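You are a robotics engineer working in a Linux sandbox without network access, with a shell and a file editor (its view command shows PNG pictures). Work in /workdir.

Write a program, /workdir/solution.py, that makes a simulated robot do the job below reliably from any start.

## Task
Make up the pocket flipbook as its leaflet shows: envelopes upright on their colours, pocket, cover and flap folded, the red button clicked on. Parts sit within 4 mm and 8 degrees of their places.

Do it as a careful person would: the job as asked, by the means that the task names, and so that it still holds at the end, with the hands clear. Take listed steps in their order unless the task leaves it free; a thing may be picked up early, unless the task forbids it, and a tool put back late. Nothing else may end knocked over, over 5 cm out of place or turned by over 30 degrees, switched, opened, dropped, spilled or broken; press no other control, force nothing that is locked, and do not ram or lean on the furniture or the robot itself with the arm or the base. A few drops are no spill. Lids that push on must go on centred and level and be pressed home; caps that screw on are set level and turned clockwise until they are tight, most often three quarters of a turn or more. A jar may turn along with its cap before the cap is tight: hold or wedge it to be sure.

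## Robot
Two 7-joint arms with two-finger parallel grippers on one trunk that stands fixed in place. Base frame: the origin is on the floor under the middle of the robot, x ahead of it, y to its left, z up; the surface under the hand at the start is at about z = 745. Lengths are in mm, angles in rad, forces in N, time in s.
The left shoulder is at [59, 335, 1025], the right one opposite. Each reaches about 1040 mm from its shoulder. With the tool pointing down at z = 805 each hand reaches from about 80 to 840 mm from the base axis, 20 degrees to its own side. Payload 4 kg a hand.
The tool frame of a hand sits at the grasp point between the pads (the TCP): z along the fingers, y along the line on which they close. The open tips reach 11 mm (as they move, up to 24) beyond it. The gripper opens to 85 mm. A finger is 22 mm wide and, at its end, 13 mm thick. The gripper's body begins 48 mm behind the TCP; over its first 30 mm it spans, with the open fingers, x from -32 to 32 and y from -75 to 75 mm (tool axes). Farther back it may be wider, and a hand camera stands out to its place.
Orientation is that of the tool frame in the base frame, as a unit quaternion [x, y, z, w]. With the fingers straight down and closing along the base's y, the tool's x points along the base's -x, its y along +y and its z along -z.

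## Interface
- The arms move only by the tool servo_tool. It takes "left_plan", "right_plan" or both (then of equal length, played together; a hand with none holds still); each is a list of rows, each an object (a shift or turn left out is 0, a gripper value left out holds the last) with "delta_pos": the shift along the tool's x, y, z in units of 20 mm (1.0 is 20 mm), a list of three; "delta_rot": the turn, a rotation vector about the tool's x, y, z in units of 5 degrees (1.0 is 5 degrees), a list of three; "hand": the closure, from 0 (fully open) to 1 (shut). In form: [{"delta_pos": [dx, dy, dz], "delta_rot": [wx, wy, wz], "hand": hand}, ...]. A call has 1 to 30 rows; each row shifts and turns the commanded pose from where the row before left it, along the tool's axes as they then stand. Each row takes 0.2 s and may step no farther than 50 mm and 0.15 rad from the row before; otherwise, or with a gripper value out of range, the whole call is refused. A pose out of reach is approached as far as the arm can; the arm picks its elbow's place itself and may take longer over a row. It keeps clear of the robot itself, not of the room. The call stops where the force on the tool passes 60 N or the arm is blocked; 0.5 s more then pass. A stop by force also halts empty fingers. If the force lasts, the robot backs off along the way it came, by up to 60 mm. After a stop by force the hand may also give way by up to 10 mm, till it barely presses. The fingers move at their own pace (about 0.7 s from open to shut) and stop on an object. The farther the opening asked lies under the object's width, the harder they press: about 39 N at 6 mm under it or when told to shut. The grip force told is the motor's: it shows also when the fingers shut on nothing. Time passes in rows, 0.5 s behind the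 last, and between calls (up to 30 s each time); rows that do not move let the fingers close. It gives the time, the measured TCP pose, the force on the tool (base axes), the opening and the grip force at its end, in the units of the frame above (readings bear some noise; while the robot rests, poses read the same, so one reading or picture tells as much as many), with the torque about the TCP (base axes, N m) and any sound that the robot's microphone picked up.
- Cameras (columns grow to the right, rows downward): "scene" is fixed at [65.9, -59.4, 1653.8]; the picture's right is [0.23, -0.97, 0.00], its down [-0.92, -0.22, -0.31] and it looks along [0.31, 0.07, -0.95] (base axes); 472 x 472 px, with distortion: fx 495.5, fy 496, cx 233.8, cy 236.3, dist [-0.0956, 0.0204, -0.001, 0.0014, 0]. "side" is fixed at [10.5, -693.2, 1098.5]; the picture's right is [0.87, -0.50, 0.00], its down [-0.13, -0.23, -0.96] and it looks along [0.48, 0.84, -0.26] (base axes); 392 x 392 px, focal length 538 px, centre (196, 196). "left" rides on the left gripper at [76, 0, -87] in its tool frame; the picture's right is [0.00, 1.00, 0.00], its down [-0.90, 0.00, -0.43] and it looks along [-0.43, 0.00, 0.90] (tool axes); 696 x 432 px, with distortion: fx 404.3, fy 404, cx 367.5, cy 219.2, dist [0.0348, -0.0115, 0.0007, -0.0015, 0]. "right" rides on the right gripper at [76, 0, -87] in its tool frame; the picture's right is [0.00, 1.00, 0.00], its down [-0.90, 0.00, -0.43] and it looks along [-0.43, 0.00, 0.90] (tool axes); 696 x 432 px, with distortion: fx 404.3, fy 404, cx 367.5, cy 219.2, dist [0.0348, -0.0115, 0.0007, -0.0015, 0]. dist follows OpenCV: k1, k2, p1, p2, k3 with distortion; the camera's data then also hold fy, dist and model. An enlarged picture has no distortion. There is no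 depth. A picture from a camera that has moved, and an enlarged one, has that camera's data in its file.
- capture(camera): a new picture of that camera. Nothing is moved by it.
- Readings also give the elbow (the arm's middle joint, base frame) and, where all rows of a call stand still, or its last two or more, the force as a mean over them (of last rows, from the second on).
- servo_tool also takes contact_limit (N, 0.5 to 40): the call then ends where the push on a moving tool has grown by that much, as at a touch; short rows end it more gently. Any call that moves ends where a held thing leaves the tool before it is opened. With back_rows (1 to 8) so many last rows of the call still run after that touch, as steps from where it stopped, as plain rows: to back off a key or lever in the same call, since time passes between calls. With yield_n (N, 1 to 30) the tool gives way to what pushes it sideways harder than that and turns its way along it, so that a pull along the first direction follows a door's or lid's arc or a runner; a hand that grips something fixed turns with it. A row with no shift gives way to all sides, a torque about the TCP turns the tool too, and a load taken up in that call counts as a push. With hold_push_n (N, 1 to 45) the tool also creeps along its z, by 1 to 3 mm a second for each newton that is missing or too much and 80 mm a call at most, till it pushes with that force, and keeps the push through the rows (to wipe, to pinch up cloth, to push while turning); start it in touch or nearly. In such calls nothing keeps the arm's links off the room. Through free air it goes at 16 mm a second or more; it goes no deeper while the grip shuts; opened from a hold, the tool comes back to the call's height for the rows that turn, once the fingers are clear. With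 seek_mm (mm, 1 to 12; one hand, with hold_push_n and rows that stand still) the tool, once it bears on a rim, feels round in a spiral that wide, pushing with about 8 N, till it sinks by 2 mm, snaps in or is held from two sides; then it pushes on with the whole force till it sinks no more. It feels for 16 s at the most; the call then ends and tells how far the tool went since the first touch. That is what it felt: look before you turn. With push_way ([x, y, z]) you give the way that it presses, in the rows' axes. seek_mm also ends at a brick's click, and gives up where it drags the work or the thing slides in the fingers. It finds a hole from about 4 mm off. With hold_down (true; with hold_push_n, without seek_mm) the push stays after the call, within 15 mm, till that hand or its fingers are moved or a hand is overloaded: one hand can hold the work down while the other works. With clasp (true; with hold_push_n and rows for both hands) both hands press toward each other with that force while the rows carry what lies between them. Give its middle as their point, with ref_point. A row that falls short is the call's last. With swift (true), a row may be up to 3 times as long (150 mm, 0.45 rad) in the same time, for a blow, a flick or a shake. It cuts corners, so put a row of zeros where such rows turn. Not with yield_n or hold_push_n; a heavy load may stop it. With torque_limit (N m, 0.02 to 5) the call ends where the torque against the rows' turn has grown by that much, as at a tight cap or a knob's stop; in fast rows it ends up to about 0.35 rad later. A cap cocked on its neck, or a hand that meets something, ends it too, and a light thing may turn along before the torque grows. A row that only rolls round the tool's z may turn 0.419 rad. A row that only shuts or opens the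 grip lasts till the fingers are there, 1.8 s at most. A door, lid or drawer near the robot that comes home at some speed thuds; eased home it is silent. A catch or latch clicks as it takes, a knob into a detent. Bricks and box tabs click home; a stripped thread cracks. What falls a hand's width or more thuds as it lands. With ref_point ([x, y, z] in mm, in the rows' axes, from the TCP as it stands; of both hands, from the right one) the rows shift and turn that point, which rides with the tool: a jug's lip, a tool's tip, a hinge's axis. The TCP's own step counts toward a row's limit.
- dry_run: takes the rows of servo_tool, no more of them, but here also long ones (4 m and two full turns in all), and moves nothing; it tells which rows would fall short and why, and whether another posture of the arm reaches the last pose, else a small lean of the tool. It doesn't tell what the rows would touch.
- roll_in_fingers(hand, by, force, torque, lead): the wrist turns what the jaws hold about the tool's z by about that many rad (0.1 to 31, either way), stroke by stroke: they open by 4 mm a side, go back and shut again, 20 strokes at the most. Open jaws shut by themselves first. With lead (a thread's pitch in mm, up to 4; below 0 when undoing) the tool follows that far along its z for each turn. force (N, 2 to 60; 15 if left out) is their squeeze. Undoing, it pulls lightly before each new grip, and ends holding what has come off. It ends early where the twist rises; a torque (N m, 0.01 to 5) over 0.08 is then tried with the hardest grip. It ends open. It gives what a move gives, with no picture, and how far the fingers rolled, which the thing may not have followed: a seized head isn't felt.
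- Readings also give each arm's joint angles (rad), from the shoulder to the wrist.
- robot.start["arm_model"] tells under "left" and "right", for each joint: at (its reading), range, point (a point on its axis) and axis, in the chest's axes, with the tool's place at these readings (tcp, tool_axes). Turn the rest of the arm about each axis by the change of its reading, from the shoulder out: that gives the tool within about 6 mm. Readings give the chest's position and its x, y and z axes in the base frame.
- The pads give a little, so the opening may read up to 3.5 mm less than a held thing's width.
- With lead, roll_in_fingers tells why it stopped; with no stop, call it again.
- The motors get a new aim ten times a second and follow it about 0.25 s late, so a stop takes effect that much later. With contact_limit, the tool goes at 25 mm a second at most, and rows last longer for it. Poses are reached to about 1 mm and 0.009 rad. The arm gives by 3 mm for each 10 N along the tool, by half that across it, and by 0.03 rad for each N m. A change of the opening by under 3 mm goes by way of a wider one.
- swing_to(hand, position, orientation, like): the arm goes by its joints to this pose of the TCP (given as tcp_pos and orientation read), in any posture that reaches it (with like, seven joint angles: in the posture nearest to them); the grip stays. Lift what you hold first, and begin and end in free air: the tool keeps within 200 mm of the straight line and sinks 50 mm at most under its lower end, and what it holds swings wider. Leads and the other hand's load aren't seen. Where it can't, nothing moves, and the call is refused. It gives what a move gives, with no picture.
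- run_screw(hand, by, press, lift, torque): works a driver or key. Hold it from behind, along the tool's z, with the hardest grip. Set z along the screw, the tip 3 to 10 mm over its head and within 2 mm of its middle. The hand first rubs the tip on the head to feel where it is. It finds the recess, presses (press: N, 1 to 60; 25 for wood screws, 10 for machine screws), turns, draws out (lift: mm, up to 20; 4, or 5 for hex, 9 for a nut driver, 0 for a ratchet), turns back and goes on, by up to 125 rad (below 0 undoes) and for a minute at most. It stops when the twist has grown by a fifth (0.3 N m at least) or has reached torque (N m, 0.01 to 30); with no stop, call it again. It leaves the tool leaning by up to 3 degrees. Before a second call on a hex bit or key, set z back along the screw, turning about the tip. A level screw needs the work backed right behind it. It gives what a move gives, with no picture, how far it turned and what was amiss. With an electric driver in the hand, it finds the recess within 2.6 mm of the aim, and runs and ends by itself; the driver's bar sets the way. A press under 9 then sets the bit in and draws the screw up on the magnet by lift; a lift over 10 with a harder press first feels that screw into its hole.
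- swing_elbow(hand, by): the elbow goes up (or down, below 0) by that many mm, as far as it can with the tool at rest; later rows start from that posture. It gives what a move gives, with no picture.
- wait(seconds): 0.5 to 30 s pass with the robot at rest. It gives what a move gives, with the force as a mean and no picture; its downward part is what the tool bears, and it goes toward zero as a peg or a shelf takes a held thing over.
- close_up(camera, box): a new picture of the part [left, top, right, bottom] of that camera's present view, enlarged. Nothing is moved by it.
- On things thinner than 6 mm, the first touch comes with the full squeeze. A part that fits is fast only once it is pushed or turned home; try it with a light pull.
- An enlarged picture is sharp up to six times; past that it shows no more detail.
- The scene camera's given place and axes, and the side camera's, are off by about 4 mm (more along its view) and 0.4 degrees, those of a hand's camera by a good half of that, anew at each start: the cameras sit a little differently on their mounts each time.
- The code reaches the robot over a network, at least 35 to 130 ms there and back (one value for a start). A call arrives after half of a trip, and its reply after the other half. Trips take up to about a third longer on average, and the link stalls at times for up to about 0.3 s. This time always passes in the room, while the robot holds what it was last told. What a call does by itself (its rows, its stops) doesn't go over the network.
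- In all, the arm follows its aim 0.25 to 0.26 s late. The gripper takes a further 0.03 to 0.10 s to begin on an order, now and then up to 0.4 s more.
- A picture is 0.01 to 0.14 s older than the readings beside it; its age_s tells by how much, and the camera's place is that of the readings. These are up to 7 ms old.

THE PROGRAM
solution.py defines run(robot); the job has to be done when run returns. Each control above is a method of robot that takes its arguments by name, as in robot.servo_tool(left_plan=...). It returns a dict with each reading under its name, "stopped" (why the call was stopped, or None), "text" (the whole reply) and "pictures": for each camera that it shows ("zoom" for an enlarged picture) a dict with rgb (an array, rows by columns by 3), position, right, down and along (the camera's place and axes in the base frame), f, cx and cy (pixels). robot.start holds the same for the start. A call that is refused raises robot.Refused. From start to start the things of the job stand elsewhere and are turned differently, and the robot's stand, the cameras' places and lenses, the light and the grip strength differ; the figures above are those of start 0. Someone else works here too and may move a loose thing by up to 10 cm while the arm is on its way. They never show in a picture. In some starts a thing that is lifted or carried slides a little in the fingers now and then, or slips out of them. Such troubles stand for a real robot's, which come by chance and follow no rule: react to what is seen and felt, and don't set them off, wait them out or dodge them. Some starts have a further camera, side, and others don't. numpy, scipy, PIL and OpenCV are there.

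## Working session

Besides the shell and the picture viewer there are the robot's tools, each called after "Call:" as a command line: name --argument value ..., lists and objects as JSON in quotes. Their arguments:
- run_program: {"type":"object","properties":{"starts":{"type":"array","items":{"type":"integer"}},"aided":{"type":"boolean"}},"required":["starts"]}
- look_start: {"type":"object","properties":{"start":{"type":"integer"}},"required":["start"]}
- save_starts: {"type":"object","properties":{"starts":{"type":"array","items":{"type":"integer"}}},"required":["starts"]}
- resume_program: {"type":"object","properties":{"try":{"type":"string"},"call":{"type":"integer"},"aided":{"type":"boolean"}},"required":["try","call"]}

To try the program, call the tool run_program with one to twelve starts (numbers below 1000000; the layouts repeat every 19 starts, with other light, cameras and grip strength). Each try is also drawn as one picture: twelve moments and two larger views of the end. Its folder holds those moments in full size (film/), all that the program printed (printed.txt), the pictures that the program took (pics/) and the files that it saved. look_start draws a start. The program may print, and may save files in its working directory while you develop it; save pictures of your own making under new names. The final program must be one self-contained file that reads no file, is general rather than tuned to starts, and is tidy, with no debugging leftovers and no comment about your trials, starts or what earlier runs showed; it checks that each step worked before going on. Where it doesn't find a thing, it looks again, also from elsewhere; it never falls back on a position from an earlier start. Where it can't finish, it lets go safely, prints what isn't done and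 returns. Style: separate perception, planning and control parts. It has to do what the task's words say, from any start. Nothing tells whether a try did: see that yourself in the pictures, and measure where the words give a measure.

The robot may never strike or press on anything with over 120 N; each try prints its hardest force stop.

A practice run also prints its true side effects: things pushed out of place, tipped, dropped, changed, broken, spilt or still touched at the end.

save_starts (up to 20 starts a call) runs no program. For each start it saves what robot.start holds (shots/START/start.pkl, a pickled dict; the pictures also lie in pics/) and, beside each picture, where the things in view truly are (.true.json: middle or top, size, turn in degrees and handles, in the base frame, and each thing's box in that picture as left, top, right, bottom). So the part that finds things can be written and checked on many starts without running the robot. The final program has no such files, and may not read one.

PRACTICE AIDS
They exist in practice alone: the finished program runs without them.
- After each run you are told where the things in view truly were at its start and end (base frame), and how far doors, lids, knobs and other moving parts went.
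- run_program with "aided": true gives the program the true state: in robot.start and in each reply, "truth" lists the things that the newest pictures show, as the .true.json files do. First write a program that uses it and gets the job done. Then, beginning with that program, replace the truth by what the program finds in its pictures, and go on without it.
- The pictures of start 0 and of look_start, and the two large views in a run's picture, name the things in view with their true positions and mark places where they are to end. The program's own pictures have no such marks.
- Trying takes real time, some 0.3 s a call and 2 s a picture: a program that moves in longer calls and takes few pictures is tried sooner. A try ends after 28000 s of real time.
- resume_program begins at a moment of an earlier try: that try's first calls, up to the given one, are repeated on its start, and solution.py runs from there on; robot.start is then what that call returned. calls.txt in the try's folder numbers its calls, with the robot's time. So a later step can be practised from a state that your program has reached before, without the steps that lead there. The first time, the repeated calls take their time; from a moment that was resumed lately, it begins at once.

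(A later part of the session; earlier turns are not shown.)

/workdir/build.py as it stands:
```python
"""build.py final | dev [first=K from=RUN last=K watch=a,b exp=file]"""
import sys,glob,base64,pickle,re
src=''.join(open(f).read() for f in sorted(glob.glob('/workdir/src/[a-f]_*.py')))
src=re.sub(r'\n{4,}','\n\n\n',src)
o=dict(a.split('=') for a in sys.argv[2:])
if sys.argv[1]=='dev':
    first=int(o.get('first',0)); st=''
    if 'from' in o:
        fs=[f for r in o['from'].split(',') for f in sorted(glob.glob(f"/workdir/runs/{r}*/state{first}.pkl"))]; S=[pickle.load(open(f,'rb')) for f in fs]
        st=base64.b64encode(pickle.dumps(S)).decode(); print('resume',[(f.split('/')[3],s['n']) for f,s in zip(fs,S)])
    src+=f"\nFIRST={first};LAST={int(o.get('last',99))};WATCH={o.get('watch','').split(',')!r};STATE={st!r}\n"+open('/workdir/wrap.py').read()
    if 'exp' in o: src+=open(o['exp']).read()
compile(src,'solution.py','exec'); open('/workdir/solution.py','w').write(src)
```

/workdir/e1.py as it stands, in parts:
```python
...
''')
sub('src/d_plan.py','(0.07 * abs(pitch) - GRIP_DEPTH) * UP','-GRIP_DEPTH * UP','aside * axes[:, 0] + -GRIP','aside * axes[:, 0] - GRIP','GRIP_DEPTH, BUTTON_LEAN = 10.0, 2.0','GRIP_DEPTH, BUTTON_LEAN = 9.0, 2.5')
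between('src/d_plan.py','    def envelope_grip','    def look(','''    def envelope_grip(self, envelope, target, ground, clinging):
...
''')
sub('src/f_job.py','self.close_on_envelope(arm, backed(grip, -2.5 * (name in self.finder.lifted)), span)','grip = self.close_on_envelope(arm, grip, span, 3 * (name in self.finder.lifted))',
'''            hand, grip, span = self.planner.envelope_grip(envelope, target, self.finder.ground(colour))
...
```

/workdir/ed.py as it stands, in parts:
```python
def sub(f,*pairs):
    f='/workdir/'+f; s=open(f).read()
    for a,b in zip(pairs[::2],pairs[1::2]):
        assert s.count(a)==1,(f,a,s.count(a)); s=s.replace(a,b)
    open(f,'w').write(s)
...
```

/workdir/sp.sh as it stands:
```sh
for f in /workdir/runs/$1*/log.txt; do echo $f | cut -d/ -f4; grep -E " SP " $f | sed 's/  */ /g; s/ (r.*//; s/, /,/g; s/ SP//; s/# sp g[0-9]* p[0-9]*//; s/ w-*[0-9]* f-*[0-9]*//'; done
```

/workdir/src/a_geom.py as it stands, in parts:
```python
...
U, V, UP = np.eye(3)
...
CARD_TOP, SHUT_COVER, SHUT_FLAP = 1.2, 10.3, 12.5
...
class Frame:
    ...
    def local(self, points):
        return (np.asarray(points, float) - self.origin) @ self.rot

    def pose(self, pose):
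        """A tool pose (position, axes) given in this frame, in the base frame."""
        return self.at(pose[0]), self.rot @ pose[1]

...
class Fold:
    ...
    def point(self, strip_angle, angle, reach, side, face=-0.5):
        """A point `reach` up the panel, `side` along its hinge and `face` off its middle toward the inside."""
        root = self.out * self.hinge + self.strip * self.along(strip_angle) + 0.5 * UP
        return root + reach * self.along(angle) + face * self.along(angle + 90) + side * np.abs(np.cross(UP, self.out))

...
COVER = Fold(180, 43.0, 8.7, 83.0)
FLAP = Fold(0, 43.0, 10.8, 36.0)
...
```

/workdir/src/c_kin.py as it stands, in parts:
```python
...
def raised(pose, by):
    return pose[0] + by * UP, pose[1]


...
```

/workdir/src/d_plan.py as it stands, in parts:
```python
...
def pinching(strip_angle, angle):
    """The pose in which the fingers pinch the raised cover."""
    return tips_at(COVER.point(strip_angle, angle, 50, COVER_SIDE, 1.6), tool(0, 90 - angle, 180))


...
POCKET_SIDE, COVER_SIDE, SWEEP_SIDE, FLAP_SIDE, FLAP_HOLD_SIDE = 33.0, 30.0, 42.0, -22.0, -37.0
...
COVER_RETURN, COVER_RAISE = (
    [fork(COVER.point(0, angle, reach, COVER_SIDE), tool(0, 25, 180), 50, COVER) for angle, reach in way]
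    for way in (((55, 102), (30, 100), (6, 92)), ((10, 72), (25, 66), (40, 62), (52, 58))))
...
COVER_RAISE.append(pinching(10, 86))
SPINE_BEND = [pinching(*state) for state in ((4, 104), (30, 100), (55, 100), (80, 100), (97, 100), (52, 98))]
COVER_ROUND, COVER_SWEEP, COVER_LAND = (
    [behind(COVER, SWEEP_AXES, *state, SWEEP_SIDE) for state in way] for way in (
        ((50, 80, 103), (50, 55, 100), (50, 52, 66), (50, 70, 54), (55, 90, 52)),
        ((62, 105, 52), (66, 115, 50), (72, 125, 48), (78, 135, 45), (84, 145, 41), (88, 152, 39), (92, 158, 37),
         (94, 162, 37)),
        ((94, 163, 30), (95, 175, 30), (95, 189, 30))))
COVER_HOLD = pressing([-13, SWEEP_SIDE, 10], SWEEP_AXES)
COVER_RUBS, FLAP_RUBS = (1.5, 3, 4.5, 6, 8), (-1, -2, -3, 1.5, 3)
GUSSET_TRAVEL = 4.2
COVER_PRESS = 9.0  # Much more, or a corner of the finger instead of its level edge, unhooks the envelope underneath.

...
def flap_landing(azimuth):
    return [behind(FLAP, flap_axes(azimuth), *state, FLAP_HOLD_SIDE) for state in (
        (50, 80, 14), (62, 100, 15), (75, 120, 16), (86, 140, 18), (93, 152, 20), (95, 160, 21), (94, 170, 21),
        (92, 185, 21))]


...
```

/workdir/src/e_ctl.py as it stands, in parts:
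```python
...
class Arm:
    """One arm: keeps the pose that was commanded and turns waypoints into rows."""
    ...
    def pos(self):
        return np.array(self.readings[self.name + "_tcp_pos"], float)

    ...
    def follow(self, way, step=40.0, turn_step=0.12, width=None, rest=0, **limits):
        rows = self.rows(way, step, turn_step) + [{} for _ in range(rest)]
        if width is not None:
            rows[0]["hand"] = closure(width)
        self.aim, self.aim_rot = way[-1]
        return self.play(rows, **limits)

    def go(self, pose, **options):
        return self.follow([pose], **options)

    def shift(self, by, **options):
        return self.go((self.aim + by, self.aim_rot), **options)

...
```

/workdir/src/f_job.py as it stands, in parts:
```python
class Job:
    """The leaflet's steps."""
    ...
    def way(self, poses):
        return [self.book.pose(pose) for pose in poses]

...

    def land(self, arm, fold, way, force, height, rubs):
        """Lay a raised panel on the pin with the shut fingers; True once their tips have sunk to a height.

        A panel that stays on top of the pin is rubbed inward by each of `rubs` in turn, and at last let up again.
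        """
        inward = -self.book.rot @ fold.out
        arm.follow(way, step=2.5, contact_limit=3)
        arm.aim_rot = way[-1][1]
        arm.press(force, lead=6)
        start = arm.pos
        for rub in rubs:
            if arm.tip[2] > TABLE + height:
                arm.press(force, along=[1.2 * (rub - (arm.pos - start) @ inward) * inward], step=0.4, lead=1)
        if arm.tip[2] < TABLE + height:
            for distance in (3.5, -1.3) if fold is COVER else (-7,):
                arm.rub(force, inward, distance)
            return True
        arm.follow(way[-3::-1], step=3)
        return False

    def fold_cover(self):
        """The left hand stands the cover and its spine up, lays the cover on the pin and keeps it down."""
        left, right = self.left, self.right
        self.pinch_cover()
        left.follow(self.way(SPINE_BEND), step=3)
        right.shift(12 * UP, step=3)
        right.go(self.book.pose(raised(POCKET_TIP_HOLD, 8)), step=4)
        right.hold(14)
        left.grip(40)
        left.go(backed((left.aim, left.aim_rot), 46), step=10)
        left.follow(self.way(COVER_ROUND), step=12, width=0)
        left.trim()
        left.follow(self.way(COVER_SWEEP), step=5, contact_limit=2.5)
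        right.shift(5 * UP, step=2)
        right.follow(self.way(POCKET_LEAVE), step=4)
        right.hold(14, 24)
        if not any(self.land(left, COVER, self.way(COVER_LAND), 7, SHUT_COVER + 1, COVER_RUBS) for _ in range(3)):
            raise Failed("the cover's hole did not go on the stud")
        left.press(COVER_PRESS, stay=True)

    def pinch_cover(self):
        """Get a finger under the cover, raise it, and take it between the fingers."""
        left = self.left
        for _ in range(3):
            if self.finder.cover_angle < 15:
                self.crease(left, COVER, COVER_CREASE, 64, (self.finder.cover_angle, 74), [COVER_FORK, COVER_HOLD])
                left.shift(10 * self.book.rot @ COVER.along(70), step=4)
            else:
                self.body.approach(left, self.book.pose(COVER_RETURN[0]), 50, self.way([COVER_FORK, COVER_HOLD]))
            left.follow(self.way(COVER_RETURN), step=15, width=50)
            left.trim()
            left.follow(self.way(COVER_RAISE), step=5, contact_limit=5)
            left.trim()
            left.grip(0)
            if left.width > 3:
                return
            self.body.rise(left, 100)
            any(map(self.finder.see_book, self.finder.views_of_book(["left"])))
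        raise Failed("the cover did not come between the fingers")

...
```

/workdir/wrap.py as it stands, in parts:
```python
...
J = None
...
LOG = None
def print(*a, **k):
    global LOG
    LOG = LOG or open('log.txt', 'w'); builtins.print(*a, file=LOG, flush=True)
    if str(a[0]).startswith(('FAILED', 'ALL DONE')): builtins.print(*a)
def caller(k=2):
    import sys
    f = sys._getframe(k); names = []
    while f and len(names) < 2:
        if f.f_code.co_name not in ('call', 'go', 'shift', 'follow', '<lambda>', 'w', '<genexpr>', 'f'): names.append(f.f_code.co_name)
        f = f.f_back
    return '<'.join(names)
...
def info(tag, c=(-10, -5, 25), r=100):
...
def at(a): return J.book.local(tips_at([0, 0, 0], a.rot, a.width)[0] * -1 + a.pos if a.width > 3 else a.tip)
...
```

Call:
resume_program --try "082_start144" --call 191 --aided true

```text
start 144: the program ran to its end; ended at 464 s after 47 calls; force stops 0; side effects: folio cover is still touched; folio flap is still touched; picture: runs/085_start144/film.png
truly, at the start (base frame, mm): scored flipbook middle [373.0, -65.0, 755.0], turned -92.0 degrees; hook-backed envelope middle [446.0, 160.0, 759.0], turned -91.0 degrees; hook-backed envelope middle [263.0, -203.0, 759.0], turned -93.0 degrees; hook-backed envelope middle [349.0, -208.0, 759.0], turned -93.0 degrees; hook-backed envelope middle [360.0, 161.0, 759.0], turned -91.0 degrees; closure button middle [480.0, 88.0, 751.0], turned -111.0 degrees; scored flipbook closure flap middle [370.0, -135.0, 752.0], turned to 22.0 degrees (shut 90.0, open 0.0); envelope rest middle [403.0, 161.0, 751.0], turned -1.0 degrees; scored flipbook wing middle [371.0, -113.0, 746.0], turned to -0.0 degrees (shut 90.0, open 0.0); envelope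 rest middle [306.0, -206.0, 751.0], turned -3.0 degrees; pocket flipbook leaflet middle [658.0, 8.0, 878.0], turned -76.0 degrees; scored flipbook cover middle [375.0, 28.0, 751.0], turned to 6.9 degrees (shut 90.0, open 0.0); tall fir half middle [531.0, 310.0, 797.0], turned -90.0 degrees; snowy roof middle [372.0, 298.0, 775.0], turned -90.0 degrees; window wall middle [469.0, 330.0, 780.0], turned -90.0 degrees; scored flipbook spine middle [374.0, -17.0, 746.0], turned to -0.0 degrees (shut 90.0, open 0.0)
truly, at the end (base frame, mm): scored flipbook middle [374.0, -49.0, 755.0], turned -91.0 degrees; hook-backed envelope middle [406.0, -43.0, 759.0], turned 88.0 degrees; hook-backed envelope middle [344.0, -44.0, 759.0], turned 89.0 degrees; hook-backed envelope middle [405.0, -51.0, 748.0], turned -91.0 degrees; hook-backed envelope middle [344.0, -49.0, 748.0], turned -92.0 degrees; closure button middle [480.0, 88.0, 751.0], turned -111.0 degrees; scored flipbook closure flap middle [372.0, -121.0, 746.0], turned to 0.2 degrees (shut 90.0, open 0.0); scored flipbook wing middle [373.0, -98.0, 746.0], turned to -0.2 degrees (shut 90.0, open 0.0); scored flipbook cover middle [374.0, -44.0, 761.0], turned to 104.5 degrees (shut 90.0, open 0.0); scored flipbook spine middle [375.0, -5.0, 750.0], turned to 65.9 degrees (shut 90.0, open 0.0); scored flipbook pocket middle [326.0, -60.0, 755.0], turned to 92.2 degrees (shut 90.0, open 0.0); scored flipbook gusset middle [313.0, -48.0, 748.0], turned to 70.6 degrees (shut 90.0, open 0.0); envelope rest middle [306.0, -206.0, 751.0], turned -3.0 degrees; envelope rest middle [403.0, 161.0, 751.0], turned -1.0 degrees; pocket flipbook leaflet middle [658.0, 8.0, 878.0], turned -76.0 degrees; snowy roof middle [372.0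, 298.0, 775.0], turned -90.0 degrees
truly, parts that move: scored flipbook closure flap turns from 90 (shut) to 0 (open) degrees: 22 at the start, 0.2 to 22 on the way, 0.2 at the end; scored flipbook wing turns from 90 (shut) to 0 (open) degrees: -0 at the start, -1.9 to 0.6 on the way, -0.2 at the end; scored flipbook cover turns from 90 (shut) to 0 (open) degrees: 6.9 at the start, 2.9 to 104.5 on the way, 104.5 at the end; scored flipbook spine turns from 90 (shut) to 0 (open) degrees: -0 at the start, -3.2 to 83 on the way, 65.9 at the end; scored flipbook gusset turns from 90 (shut) to 0 (open) degrees: -0 at the start, -0 to 82.5 on the way, 70.6 at the end; scored flipbook pocket turns from 90 (shut) to 0 (open) degrees: 20 at the start, 20 to 99.7 on the way, 92.2 at the end
FAILED the cover stop
```

```bash
cd /workdir && sh sp.sh 083; sh sp.sh 084; sh sp.sh 085
```

```text
083_start139
 start [-54.4,31.5,53.6] ang 85.8 aim [-54.0,30.6,52.5] R [27.7,-26.8,5.4] F [0.7,-0.4,0.8] T -0.08  s12 c74 [0.1 2.5 0. ] 0.1 0
 step [-38.0,31.4,49.8] ang 104.3 aim [-38.0,30.0,49.2] R [27.6,-26.8,5.4] F [-0.9,2.9,1.3] T 0.12  s0 c105 [0.1 2.5 0. ] 0.1 0
 step [-41.3,31.4,51.4] ang 100.6 aim [-40.3,30.0,53.8] R [27.6,-26.8,5.4] F [-1.7,1.9,0.1] T 0.11  s8 c94 [-0.3 1.5 0. ] 0.1 0
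 step [-39.6,31.5,55.3] ang 100.6 aim [-37.7,30.0,56.6] R [27.6,-26.8,5.4] F [-2.5,2.7,0.1] T 0.17  s34 c68 [-0.3 1.5 0. ] 0.1 0
 step [-36.9,31.4,57.6] ang 101.0 aim [-34.3,30.0,58.0] R [27.5,-26.7,5.4] F [-3.5,4.5,1.9] T 0.33  s54 c48 [-0.3 1.5 0. ] 0.1 0
 step [-34.0,31.2,58.9] ang 100.9 aim [-31.7,30.0,58.1] R [27.6,-26.6,5.4] F [-2.8,4.4,2.2] T 0.3  s75 c27 [-0.3 1.5 0. ] 0.1 0
 step [-41.7,31.5,55.8] ang 98.3 aim [-39.8,30.0,56.6] R [27.6,-26.6,5.4] F [-1.3,3.9,1.2] T 0.07  s34 c66 [-0.3 1.5 0. ] 0.1 0
 land [-8.5,41.8,17.7] ang 58.1 aim [-8.5,41.8,17.7] R [73.9,24.5,1.6] F [-0.8,-0.4,1.5] T 0.01  s58 c112 [ 7.1 -1.6 0. ] 0.1 0
084_start140
 start [-53.0,30.0,53.9] ang 86.1 aim [-53.5,30.1,53.2] R [28.9,-28.0,5.5] F [-0.4,0.6,-0.4] T -0.01  s12 c74 [0.3 1.1 0. ] 0.0 0
 step [-37.5,30.2,50.0] ang 103.9 aim [-38.0,30.0,49.2] R [28.9,-28.0,5.5] F [0.6,0.7,3.7] T 0.01  s-0 c104 [0.3 1.1 0. ] 0.0 0
 step [-40.5,30.2,52.9] ang 100.0 aim [-40.3,30.0,53.8] R [28.9,-28.0,5.5] F [0.1,-1.1,-1.6] T -0.02  s12 c88 [0.3 1.1 0. ] 0.0 0
 step [-38.3,30.3,56.5] ang 100.4 aim [-37.7,30.0,56.6] R [29.0,-27.9,5.6] F [-1.9,1.2,-1.3] T 0.16  s42 c60 [0.3 1.1 0. ] 0.0 0
 step [-36.6,30.1,57.1] ang 100.7 aim [-34.3,30.0,58.0] R [29.0,-27.9,5.6] F [-2.8,-0.7,0.0] T 0.26  s47 c55 [0.3 1.1 0. ] 0.0 0
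 step [-34.1,30.2,58.3] ang 100.9 aim [-31.7,30.0,58.1] R [29.0,-27.9,5.6] F [-3.4,-0.1,2.1] T 0.27  s62 c40 [0.3 1.1 0. ] 0.0 0
 step [-40.1,30.2,56.6] ang 98.4 aim [-39.8,30.0,56.6] R [29.0,-27.9,5.6] F [-0.4,1.1,0.3] T 0.07  s34 c65 [0.3 1.1 0. ] 0.0 0
 land [-7.2,41.7,17.3] ang 58.7 aim [-7.2,41.7,17.3] R [74.0,25.2,1.7] F [0.1,0.5,0.5] T 0.01  s41 c128 [ 6.4 -1. 0. ] 1.0 0
085_start144
 start [-53.6,29.6,52.6] ang 86.0 aim [-53.5,30.0,52.2] R [27.8,-28.6,5.6] F [-0.8,0.4,0.3] T -0.0  s12 c74 [-0.1 0.7 0. ] -0.1 0
 step [-38.6,29.6,50.1] ang 104.0 aim [-38.0,30.0,49.2] R [27.8,-28.5,5.6] F [0.2,0.8,0.8] T 0.02  s8 c97 [-0.1 0.7 0. ] -0.1 0
 step [-40.8,29.9,54.3] ang 99.9 aim [-40.3,30.0,53.8] R [27.8,-28.5,5.6] F [-0.6,0.3,-2.3] T 0.01  s30 c70 [-0.1 0.7 0. ] -0.1 0
 step [-39.0,29.6,56.2] ang 100.1 aim [-37.7,30.0,56.6] R [27.8,-28.5,5.6] F [-0.1,-2.3,-0.5] T 0.07  s48 c53 [-0.1 0.7 0. ] -0.1 0
 step [-35.7,29.6,57.9] ang 100.2 aim [-34.3,30.0,58.0] R [27.8,-28.5,5.6] F [-1.7,-0.4,-0.7] T 0.16  s69 c32 [-0.1 0.7 0. ] -0.1 0
 step [-33.3,29.8,58.6] ang 100.3 aim [-31.7,30.0,58.1] R [27.8,-28.5,5.6] F [-2.3,-0.8,1.7] T 0.23  s83 c18 [-0.1 0.7 0. ] -0.1 0
 step [-40.3,29.8,56.8] ang 97.9 aim [-39.8,30.0,56.6] R [27.8,-28.5,5.6] F [-1.0,2.1,1.5] T 0.13  s48 c50 [-0.1 0.7 0. ] -0.1 0
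 land [-7.6,41.0,18.7] ang 58.0 aim [-7.6,41.0,18.7] R [72.5,22.8,1.7] F [-0.5,0.1,1.8] T 0.04  s66 c104 [ 3. -0.2 0. ] 0.9 0
```

```bash
cd /workdir && cp -r src old/src_085 && cat ed.py && cat > t26.py <<'EOF'
from ed import *
sub('src/d_plan.py','''SPINE_BEND = [pinching(*state) for state in ((4, 104), (30, 100), (55, 100), (80, 100), (97, 100), (52, 98))]
''','''SPINE_BEND = [pinching(*state) for state in ((6, 104), (30, 100), (55, 100), (80, 100), (52, 98))]
PINCHED_ROOT = COVER_RAISE[-1][1].T @ (COVER.point(10, 86, 0, COVER_SIDE, 0) - COVER_RAISE[-1][0])
SPINE_PEAK = COVER.point(102, 0, 0, COVER_SIDE, 0)
''','''COVER_RUBS, FLAP_RUBS = (1.5, 3, 4.5, 6, 8), (-1, -2, -3, 1.5, 3)
''','''COVER_RUBS, FLAP_RUBS = (1.5, 3, 4.5, 6, 8), (-1, -2, -3, 1.5, 3)
COVER_CENTRING, FLAP_CENTRING = (3.5, -1.9), (-6.3,)
''')
sub('src/f_job.py','''        left.follow(self.way(SPINE_BEND), step=3)
''','''        self.bend_spine()
''','''    def pinch_cover(self):
''','''    def bend_spine(self):
        """Carry the pinched cover round till its root, as the hand measures it, has stood the spine upright."""
        left, book = self.left, self.book
        lift = left.pos[2] - book.pose(COVER_RAISE[-1])[0][2]
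        *rising, relaxed = (raised(pose, lift) for pose in self.way(SPINE_BEND))
        left.follow(rising, step=3)
        for _ in range(6):
            missing = (book.at(SPINE_PEAK) - left.pos - left.rot @ PINCHED_ROOT) @ book.u
            if missing > 0.5:
                left.shift(min(2, 0.7 * missing) * book.u, step=1)
        left.go(relaxed, step=3)

    def pinch_cover(self):
''','''height, rubs):''','''height, rubs, centring):''','''            for distance in (3.5, -1.3) if fold is COVER else (-7,):
''','''            for distance in centring:
''','''        if not any(self.land(left, COVER, self.way(COVER_LAND), 7, SHUT_COVER + 1, COVER_RUBS) for _ in range(3)):
''','''        way = self.way(COVER_LAND)
        if not any(self.land(left, COVER, way, 7, SHUT_COVER + 1, COVER_RUBS, COVER_CENTRING) for _ in range(3)):
''','''            if self.land(right, FLAP, self.way(flap_landing(self.flap_azimuth)), 6, SHUT_FLAP + 2.5, FLAP_RUBS) \\
''','''            way = self.way(flap_landing(self.flap_azimuth))
            if self.land(right, FLAP, way, 6, SHUT_FLAP + 2.5, FLAP_RUBS, FLAP_CENTRING) \\
''')
EOF
python t26.py && cat > exp_sp.py <<'EOF'

import sys
def spine_line(tag):
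    l, r = J.left, J.right
    root = J.book.local(l.pos + l.rot @ PINCHED_ROOT)
    builtins.print('  SP', tag, 'root' if 3 < l.width < 6 else 'tip', np.round(root if 3 < l.width < 6 else J.book.local(l.tip), 1).tolist(), 
                   'R', np.round(J.book.local(r.tip), 1).tolist(), 'F', np.round(l.force @ J.book.rot, 1).tolist(), np.round(r.force @ J.book.rot).tolist(), end=' ', file=LOG); info('sp', r=60)
ON = False
_p = Arm.play
def p(self, rows, **k):
    r = _p(self, rows, **k)
    if ON: spine_line(self.name[0] + ':' + caller(2).replace('fold_cover', 'fc'))
    return r
Arm.play = p
_b = Job.bend_spine
def b(self):
    global ON
    ON = True; spine_line('start'); _b(self)
Job.bend_spine = b
Job.let_go = lambda self: None
EOF
python build.py dev first=7 last=7 from=082 exp=exp_sp.py
```

```text
def sub(f,*pairs):
    f='/workdir/'+f; s=open(f).read()
    for a,b in zip(pairs[::2],pairs[1::2]):
        assert s.count(a)==1,(f,a,s.count(a)); s=s.replace(a,b)
    open(f,'w').write(s)
def between(f,a,b,new):
    f='/workdir/'+f; s=open(f).read(); i=s.index(a); j=s.index(b,i+1) if b else len(s); open(f,'w').write(s[:i]+new+s[j:])
resume [('082_start139', 221), ('082_start140', 213), ('082_start141', 230), ('082_start142', 203), ('082_start144', 191), ('082_start145', 206)]
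```

Call:
resume_program --try "082_start139" --call 221 --aided true

```text
start 139: the program ran to its end; ended at 463 s after 89 calls; force stops 0; side effects: folio cover is still touched; folio flap is still touched; picture: runs/086_start139/film.png
truly, at the start (base frame, mm): scored flipbook middle [456.0, 78.0, 755.0], turned -67.0 degrees; hook-backed envelope middle [435.0, 290.0, 759.0], turned -93.0 degrees; hook-backed envelope middle [393.0, -70.0, 759.0], turned -85.0 degrees; hook-backed envelope middle [478.0, -63.0, 759.0], turned -85.0 degrees; hook-backed envelope middle [349.0, 294.0, 759.0], turned -93.0 degrees; closure button middle [369.0, -136.0, 751.0], turned 19.0 degrees; envelope rest middle [435.0, -66.0, 751.0], turned 5.0 degrees; scored flipbook closure flap middle [483.0, 13.0, 752.0], turned to 22.0 degrees (shut 90.0, open 0.0); scored flipbook wing middle [475.0, 33.0, 746.0], turned to -0.0 degrees (shut 90.0, open 0.0); scored flipbook pocket middle [388.0, 37.0, 751.0], turned to 20.0 degrees (shut 90.0, open 0.0); scored flipbook gusset middle [399.0, 54.0, 746.0], turned to -0.0 degrees (shut 90.0, open 0.0); window wall middle [519.0, 430.0, 780.0], turned -90.0 degrees; snowy roof middle [422.0, 398.0, 775.0], turned -90.0 degrees; tall fir half middle [581.0, 410.0, 797.0], turned -90.0 degrees; envelope rest middle [392.0, 292.0, 751.0], turned -3.0 degrees; gable wall middle [581.0, 494.0, 806.0], turned -90.0 degrees
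truly, at the end (base frame, mm): scored flipbook middle [458.0, 81.0, 754.0], turned -67.0 degrees; hook-backed envelope middle [486.0, 96.0, 752.0], turned 113.0 degrees; hook-backed envelope middle [429.0, 70.0, 752.0], turned 112.0 degrees; hook-backed envelope middle [486.0, 96.0, 748.0], turned -67.0 degrees; hook-backed envelope middle [429.0, 68.0, 748.0], turned -67.0 degrees; closure button middle [503.0, 200.0, 751.0], turned 19.0 degrees; scored flipbook closure flap middle [486.0, 15.0, 746.0], turned to 0.0 degrees (shut 90.0, open 0.0); scored flipbook wing middle [477.0, 36.0, 746.0], turned to -0.1 degrees (shut 90.0, open 0.0); scored flipbook cover middle [457.0, 83.0, 755.0], turned to 93.4 degrees (shut 90.0, open 0.0); scored flipbook spine middle [441.0, 121.0, 750.0], turned to 86.8 degrees (shut 90.0, open 0.0); scored flipbook pocket middle [420.0, 53.0, 750.0], turned to 98.0 degrees (shut 90.0, open 0.0); scored flipbook gusset middle [402.0, 57.0, 748.0], turned to 81.6 degrees (shut 90.0, open 0.0); envelope rest middle [435.0, -66.0, 751.0], turned 5.0 degrees; envelope rest middle [392.0, 292.0, 751.0], turned -3.0 degrees; pocket flipbook leaflet middle [714.0, 133.0, 878.0], turned -92.0 degrees; snowy roof middle [422.0, 398.0, 775.0], turned -90.0 degrees
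truly, parts that move: scored flipbook closure flap turns from 90 (shut) to 0 (open) degrees: 22 at the start, -0 to 22 on the way, 0 at the end; scored flipbook wing turns from 90 (shut) to 0 (open) degrees: -0 at the start, -2 to 0.6 on the way, -0.1 at the end; scored flipbook pocket turns from 90 (shut) to 0 (open) degrees: 20 at the start, 20 to 100.3 on the way, 98 at the end; scored flipbook gusset turns from 90 (shut) to 0 (open) degrees: -0 at the start, -0 to 87.9 on the way, 81.6 at the end; scored flipbook spine turns from 90 (shut) to 0 (open) degrees: 0.5 at the start, 0.4 to 102.8 on the way, 86.8 at the end; scored flipbook cover turns from 90 (shut) to 0 (open) degrees: 3.6 at the start, -1.2 to 93.4 on the way, 93.4 at the end
ALL DONE 310 462.5
```

Call:
resume_program --try "082_start140" --call 213 --aided true

```text
start 140: the program ran to its end; ended at 458 s after 89 calls; force stops 0; side effects: folio cover is still touched; folio flap is still touched; picture: runs/087_start140/film.png
truly, at the start (base frame, mm): scored flipbook middle [372.0, 70.0, 755.0], turned -110.0 degrees; hook-backed envelope middle [348.0, 257.0, 759.0], turned -77.0 degrees; hook-backed envelope middle [298.0, -104.0, 759.0], turned -111.0 degrees; hook-backed envelope middle [378.0, -136.0, 759.0], turned -111.0 degrees; hook-backed envelope middle [265.0, 237.0, 759.0], turned -77.0 degrees; closure button middle [504.0, -165.0, 751.0], turned -15.0 degrees; tall fir half middle [531.0, 360.0, 797.0], turned -90.0 degrees; window wall middle [469.0, 380.0, 780.0], turned -90.0 degrees; gable wall middle [531.0, 444.0, 806.0], turned -90.0 degrees; pocket flipbook leaflet middle [661.0, 51.0, 878.0], turned -89.0 degrees; short fir half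 middle [469.0, 464.0, 785.0], turned -90.0 degrees; snowy roof middle [372.0, 348.0, 775.0], turned -90.0 degrees; window wall middle [531.0, 528.0, 790.0], turned -90.0 degrees; envelope rest middle [338.0, -120.0, 751.0], turned -21.0 degrees; scored flipbook closure flap middle [348.0, 4.0, 752.0], turned to 22.0 degrees (shut 90.0, open 0.0); scored flipbook cover middle [404.0, 158.0, 751.0], turned to 6.9 degrees (shut 90.0, open 0.0)
truly, at the end (base frame, mm): scored flipbook middle [370.0, 66.0, 754.0], turned -110.0 degrees; hook-backed envelope middle [399.0, 57.0, 752.0], turned 71.0 degrees; hook-backed envelope middle [342.0, 76.0, 752.0], turned 71.0 degrees; hook-backed envelope middle [400.0, 57.0, 748.0], turned -110.0 degrees; hook-backed envelope middle [342.0, 75.0, 748.0], turned -109.0 degrees; closure button middle [482.0, 119.0, 751.0], turned -15.0 degrees; scored flipbook closure flap middle [346.0, -2.0, 746.0], turned to -0.1 degrees (shut 90.0, open 0.0); scored flipbook wing middle [354.0, 20.0, 746.0], turned to 0.1 degrees (shut 90.0, open 0.0); scored flipbook cover middle [370.0, 67.0, 755.0], turned to 91.3 degrees (shut 90.0, open 0.0); scored flipbook spine middle [384.0, 106.0, 750.0], turned to 89.0 degrees (shut 90.0, open 0.0); scored flipbook pocket middle [324.0, 70.0, 750.0], turned to 90.2 degrees (shut 90.0, open 0.0); scored flipbook gusset middle [313.0, 86.0, 748.0], turned to 89.5 degrees (shut 90.0, open 0.0); envelope rest middle [338.0, -120.0, 751.0], turned -21.0 degrees; envelope rest middle [307.0, 247.0, 751.0], turned 13.0 degrees; pocket flipbook leaflet middle [661.0, 51.0, 878.0], turned -89.0 degrees; snowy roof middle [372.0, 348.0, 775.0], turned -90.0 degrees
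truly, parts that move: scored flipbook closure flap turns from 90 (shut) to 0 (open) degrees: 22 at the start, -0.2 to 22 on the way, -0.1 at the end; scored flipbook cover turns from 90 (shut) to 0 (open) degrees: 6.9 at the start, 4.2 to 91.3 on the way, 91.3 at the end; scored flipbook pocket turns from 90 (shut) to 0 (open) degrees: 90.6 at the start, 73.8 to 90.9 on the way, 90.2 at the end; scored flipbook wing turns from 90 (shut) to 0 (open) degrees: 0.5 at the start, -2 to 0.6 on the way, 0.1 at the end; scored flipbook gusset turns from 90 (shut) to 0 (open) degrees: 90.6 at the start, 74.9 to 90.7 on the way, 89.5 at the end; scored flipbook spine turns from 90 (shut) to 0 (open) degrees: 0.5 at the start, 0.5 to 99.9 on the way, 89 at the end
ALL DONE 302 457.0
```

```bash
cd /workdir && sh sp.sh 086; sh sp.sh 087
```

```text
086_start139
 start root [-52.4,31.3,3.4] R [27.6,-26.8,5.4] F [-0.1,-0.9,1.0] [3.0,-4.0,22.0]  s12 c75 [0.1 2.5 0. ] 0.1 0
 l:bend_spine<b root [-47.9,30.4,9.3] R [27.4,-26.8,5.4] F [-2.0,1.1,1.0] [3.0,-5.0,20.0]  s62 c40 [-1.2 1.9 0. ] 0.1 0
 l:bend_spine<b root [-45.4,30.4,10.5] R [27.4,-26.8,5.4] F [-2.5,1.3,2.0] [3.0,-4.0,22.0]  s78 c24 [-1.2 1.9 0. ] 0.1 0
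 l:bend_spine<b root [-43.6,30.5,10.6] R [27.3,-26.7,5.4] F [-2.4,1.1,1.3] [3.0,-4.0,21.0]  s90 c12 [-1.2 1.9 0. ] 0.1 0
 l:bend_spine<b root [-41.7,30.6,10.4] R [27.3,-26.7,5.4] F [-2.2,4.2,0.3] [3.0,-4.0,21.0]  s103 c-1 [-1.2 1.9 0. ] 0.1 0
 l:bend_spine<b root [-49.8,30.3,8.3] R [27.3,-26.7,5.4] F [-0.4,2.6,1.6] [1.0,-3.0,23.0]  s51 c48 [-1.2 1.9 0. ] 0.1 0
 r:fc<run root [-48.9,29.4,8.5] R [27.7,-28.0,6.1] F [0.1,0.7,0.7] [1.0,1.0,3.0]  s52 c47 [-0.7 0.6 0. ] 0.1 0
 r:fc<run root [-48.6,29.5,8.5] R [50.9,-37.2,6.2] F [-0.4,-0.4,1.5] [1.0,0.0,0.0]  s51 c48 [-0.7 0.6 0. ] 0.1 0
 r:touch<hold root [-48.6,29.4,8.5] R [50.6,-36.2,2.9] F [0.2,0.4,0.2] [-0.0,-1.0,1.0]  s51 c48 [-0.7 0.6 0. ] 0.1 0
 r:press<hold root [-48.8,29.5,8.7] R [50.6,-36.1,1.6] F [0.5,0.3,0.8] [1.0,-3.0,15.0]  s51 c48 [-0.7 0.6 0. ] 0.1 0
 l:grip<fc tip [-33.8,29.2,57.1] R [50.7,-36.0,1.5] F [1.0,0.4,0.2] [0.0,-4.0,15.0]  s52 c33 [-0.7 0.6 0. ] 0.1 0
 l:fc<run tip [-27.0,27.3,102.2] R [50.7,-35.9,1.5] F [0.0,0.3,-0.2] [0.0,-3.0,14.0]  s47 c26 [-0.7 0.6 0. ] 0.1 0
 l:fc<run tip [-61.4,41.5,60.0] R [50.6,-35.7,1.5] F [-0.3,0.1,-1.2] [-0.0,-3.0,13.0]  s57 c34 [-0.7 0.6 0. ] 0.1 0
 l:fc<run tip [-7.9,40.4,20.9] R [50.7,-35.6,1.5] F [0.2,0.7,0.4] [1.0,-3.0,14.0]  s95 c70 [-0.7 0.6 0. ] 0.1 0
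 r:fc<run tip [-8.1,40.9,21.0] R [50.9,-35.6,1.9] F [-0.5,-0.5,0.4] [-1.0,-1.0,7.0]  s95 c69 [-0.7 0.6 0. ] 0.1 0
 r:fc<run tip [-8.1,40.9,21.1] R [73.9,23.1,14.4] F [-0.7,-0.9,0.5] [-0.0,1.0,0.0]  s93 c68 [ 6.2 -1.2 0. ] 0.1 0
 r:touch<hold tip [-8.1,40.9,21.1] R [72.9,23.5,2.5] F [0.0,-0.8,1.1] [0.0,-1.0,2.0]  s93 c68 [ 6.2 -1.2 0. ] 0.1 0
 r:press<hold tip [-8.2,40.7,21.2] R [72.8,23.5,1.5] F [0.1,-0.1,0.4] [1.0,-5.0,15.0]  s93 c68 [ 6.2 -1.2 0. ] 0.1 0
 l:land<fc tip [-12.8,40.6,11.4] R [72.7,23.5,1.5] F [1.4,-0.4,-0.2] [1.0,-5.0,14.0]  s100 c80 [ 6.2 -1.2 0. ] 0.1 0
 l:press<land tip [-12.4,40.5,10.3] R [72.7,23.5,1.5] F [-1.1,0.0,5.9] [2.0,-5.0,14.0]  s100 c80 [ 6.2 -1.2 0. ] 0.1 0
 l:press<rub tip [-10.6,40.9,10.3] R [72.7,23.5,1.5] F [-5.0,-0.9,6.8] [1.0,-4.0,14.0]  s100 c80 [ 6.2 -1.2 0. ] 0.1 0
 l:press<rub tip [-8.0,40.9,10.1] R [72.8,23.6,1.5] F [-3.8,-1.1,6.5] [1.0,-4.0,14.0]  s100 c80 [ 6.2 -1.2 0. ] 0.1 0
 l:press<rub tip [-8.2,40.9,10.2] R [72.8,23.6,1.5] F [-0.9,0.1,5.8] [2.0,-4.0,13.0]  s100 c80 [ 6.2 -1.2 0. ] 0.1 0
 l:press<rub tip [-8.4,40.9,10.0] R [72.8,23.6,1.5] F [2.2,0.9,7.0] [0.0,-3.0,12.0]  s100 c81 [ 6.2 -1.2 0. ] 0.1 0
 l:press<rub tip [-10.6,41.0,10.4] R [72.7,23.7,1.5] F [2.0,0.4,6.2] [1.0,-4.0,14.0]  s88 c93 [ 6.2 -1.2 0. ] 0.1 0
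 l:press<fc tip [-10.8,41.1,10.2] R [72.7,23.7,1.5] F [1.6,0.9,8.1] [1.0,-4.0,14.0]  s87 c93 [ 6.2 -1.2 -1. ] 0.1 0
087_start140
 start root [-51.4,30.5,3.6] R [28.9,-28.1,5.5] F [-0.1,1.9,-1.4] [4.0,0.0,23.0]  s16 c70 [0.3 1.1 0. ] 0.0 0
 l:bend_spine<b root [-46.0,29.9,9.4] R [28.7,-28.2,5.5] F [-2.1,-0.3,0.1] [5.0,-0.0,22.0]  s67 c34 [0.3 1.1 0. ] 0.0 0
 l:bend_spine<b root [-43.3,29.7,10.0] R [28.7,-28.2,5.5] F [-2.8,-1.3,0.3] [4.0,0.0,23.0]  s82 c19 [0.3 1.1 0. ] 0.0 0
 l:bend_spine<b root [-41.3,29.7,10.0] R [28.7,-28.2,5.5] F [-2.9,1.3,-0.5] [5.0,-0.0,22.0]  s96 c5 [0.3 1.1 0. ] 0.0 0
 l:bend_spine<b root [-48.1,29.6,8.4] R [28.7,-28.2,5.5] F [-1.5,2.0,1.4] [4.0,0.0,23.0]  s53 c46 [0.3 1.1 0. ] 0.0 0
 r:fc<run root [-48.1,29.3,7.9] R [29.6,-28.1,6.9] F [0.4,-0.6,1.7] [-0.0,0.0,1.0]  s48 c50 [0.6 0.1 0. ] 0.0 0
 r:fc<run root [-48.3,29.6,7.8] R [51.7,-34.9,9.5] F [-0.9,-0.1,-0.4] [1.0,0.0,-0.0]  s47 c51 [0.6 0.1 0. ] 0.0 0
 r:touch<hold root [-48.2,29.5,7.9] R [51.4,-35.2,2.9] F [0.4,-0.2,0.8] [1.0,-1.0,0.0]  s48 c50 [0.6 0.1 0. ] 0.0 0
 r:press<hold root [-48.3,29.4,8.0] R [51.1,-35.4,1.7] F [-0.2,-0.1,0.4] [2.0,2.0,12.0]  s48 c50 [0.6 0.1 0. ] 0.0 0
 l:grip<fc tip [-33.1,29.3,56.4] R [51.1,-35.4,1.6] F [0.2,0.1,0.0] [3.0,1.0,14.0]  s48 c38 [0.6 0.1 0. ] 0.0 0
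 l:fc<run tip [-25.0,28.6,103.6] R [51.0,-35.4,1.6] F [-0.7,-0.5,0.0] [2.0,1.0,14.0]  s43 c33 [0.6 0.1 0. ] 0.0 0
 l:fc<run tip [-62.3,41.8,58.5] R [50.9,-35.4,1.6] F [-0.1,0.2,0.5] [2.0,1.0,13.0]  s51 c39 [0.6 0.1 0. ] 0.0 0
 l:fc<run tip [-6.3,41.9,21.3] R [50.8,-35.5,1.6] F [0.6,-0.1,-0.4] [2.0,1.0,13.0]  s87 c77 [0.6 0.1 0. ] 0.0 0
 r:fc<run tip [-6.4,41.9,20.8] R [51.1,-35.6,2.3] F [0.0,-0.1,1.0] [-2.0,0.0,2.0]  s88 c77 [0.6 0.1 0. ] 0.0 0
 r:fc<run tip [-6.4,41.9,20.8] R [73.5,25.5,14.5] F [-0.2,-0.4,-0.3] [-0.0,1.0,0.0]  s87 c77 [ 4.8 -2.6 0. ] 1.0 0
 r:touch<hold tip [-6.4,41.9,20.9] R [73.9,24.5,2.7] F [0.4,0.1,0.2] [1.0,-0.0,1.0]  s87 c77 [ 4.8 -2.6 0. ] 1.0 0
 r:press<hold tip [-6.4,41.9,20.9] R [74.2,24.5,1.6] F [-0.3,-0.1,0.5] [2.0,-0.0,15.0]  s87 c77 [ 4.8 -2.6 0. ] 1.0 0
 l:land<fc tip [-11.2,41.6,11.1] R [74.1,24.4,1.6] F [-1.2,1.2,0.9] [3.0,-0.0,14.0]  s90 c91 [ 4.8 -2.6 0. ] 1.0 0
 l:press<land tip [-11.3,41.7,10.5] R [74.1,24.4,1.6] F [-0.7,-1.9,6.8] [2.0,1.0,15.0]  s90 c91 [ 4.5 -1.7 0. ] 1.0 0
 l:press<rub tip [-9.5,41.8,10.2] R [74.1,24.4,1.6] F [-2.4,-1.5,8.0] [2.0,-0.0,14.0]  s100 c80 [ 4.5 -1.7 0. ] 1.0 0
 l:press<rub tip [-8.7,42.0,10.4] R [74.1,24.4,1.6] F [-4.2,-0.9,7.3] [2.0,-0.0,16.0]  s100 c80 [ 4.5 -1.7 0. ] 1.0 0
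 l:press<rub tip [-7.5,42.5,10.2] R [74.1,24.4,1.6] F [-4.1,-1.1,7.6] [2.0,0.0,15.0]  s100 c80 [ 4.5 -1.7 0. ] 0.0 0
 l:press<rub tip [-7.6,42.6,10.2] R [74.1,24.4,1.6] F [-1.8,-0.7,6.2] [2.0,0.0,14.0]  s100 c80 [ 4.5 -1.7 0. ] 0.0 0
 l:press<rub tip [-7.8,42.5,10.1] R [74.1,24.4,1.6] F [1.4,0.4,8.1] [2.0,1.0,15.0]  s100 c81 [ 4.5 -1.7 0. ] 0.0 0
 l:press<rub tip [-9.6,42.3,10.3] R [74.0,24.4,1.6] F [1.3,0.3,6.0] [2.0,0.0,15.0]  s89 c91 [ 4.5 -1.7 0. ] 0.0 0
 l:press<fc tip [-9.7,42.3,9.8] R [74.0,24.4,1.6] F [0.5,-0.2,10.4] [2.0,0.0,14.0]  s89 c91 [ 4.5 -1.7 -1. ] 0.0 0
```

```bash
cd /workdir && cat > t26.py <<'EOF'
from ed import *
sub('src/d_plan.py','COVER.point(102, 0, 0','COVER.point(95, 0, 0','((94, 163, 30), (95, 175, 30), (95, 189, 30))','((94, 163, 27), (95, 175, 27), (95, 190, 27))')
sub('src/f_job.py','right.shift(5 * UP, step=2)','right.shift(7.5 * UP, step=2)')
EOF
python t26.py; cat > exp_sp.py <<'EOF'

import sys
def spine_line(tag):
    l, r = J.left, J.right
    root = J.book.local(l.pos + l.rot @ PINCHED_ROOT)
    builtins.print('  SP', tag, 'root' if 3 < l.width < 6 else 'tip', np.round(root if 3 < l.width < 6 else J.book.local(l.tip), 1).tolist(), 
                   'F', np.round(l.force @ J.book.rot, 1).tolist(), end=' ', file=LOG); info('sp', r=60)
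_p = Arm.play
def p(self, rows, **k):
    r = _p(self, rows, **k)
    c = caller(2)
    if self.name == 'left' and ('bend_spine' in c or 'land' in c): spine_line(c.split('<')[0])
    return r
Arm.play = p
EOF
python build.py dev exp=exp_sp.py; cat hs.sh
```

```text
# hinge summary: last gusset-squaring state, and the states after each step
for f in /workdir/runs/$1*/log.txt; do echo $(echo $f | cut -d/ -f4) sq $(grep "FINE square_gusset" $f | tail -1 | grep -o "g[0-9]* p[-0-9]*") $(grep -hE "# done[6789] |FAILED" $f | sed 's/\[.*//; s/#//; s/done//; s/ [wf]-*[0-9] / /; s/ s0 c[0-9].*//'); done
```

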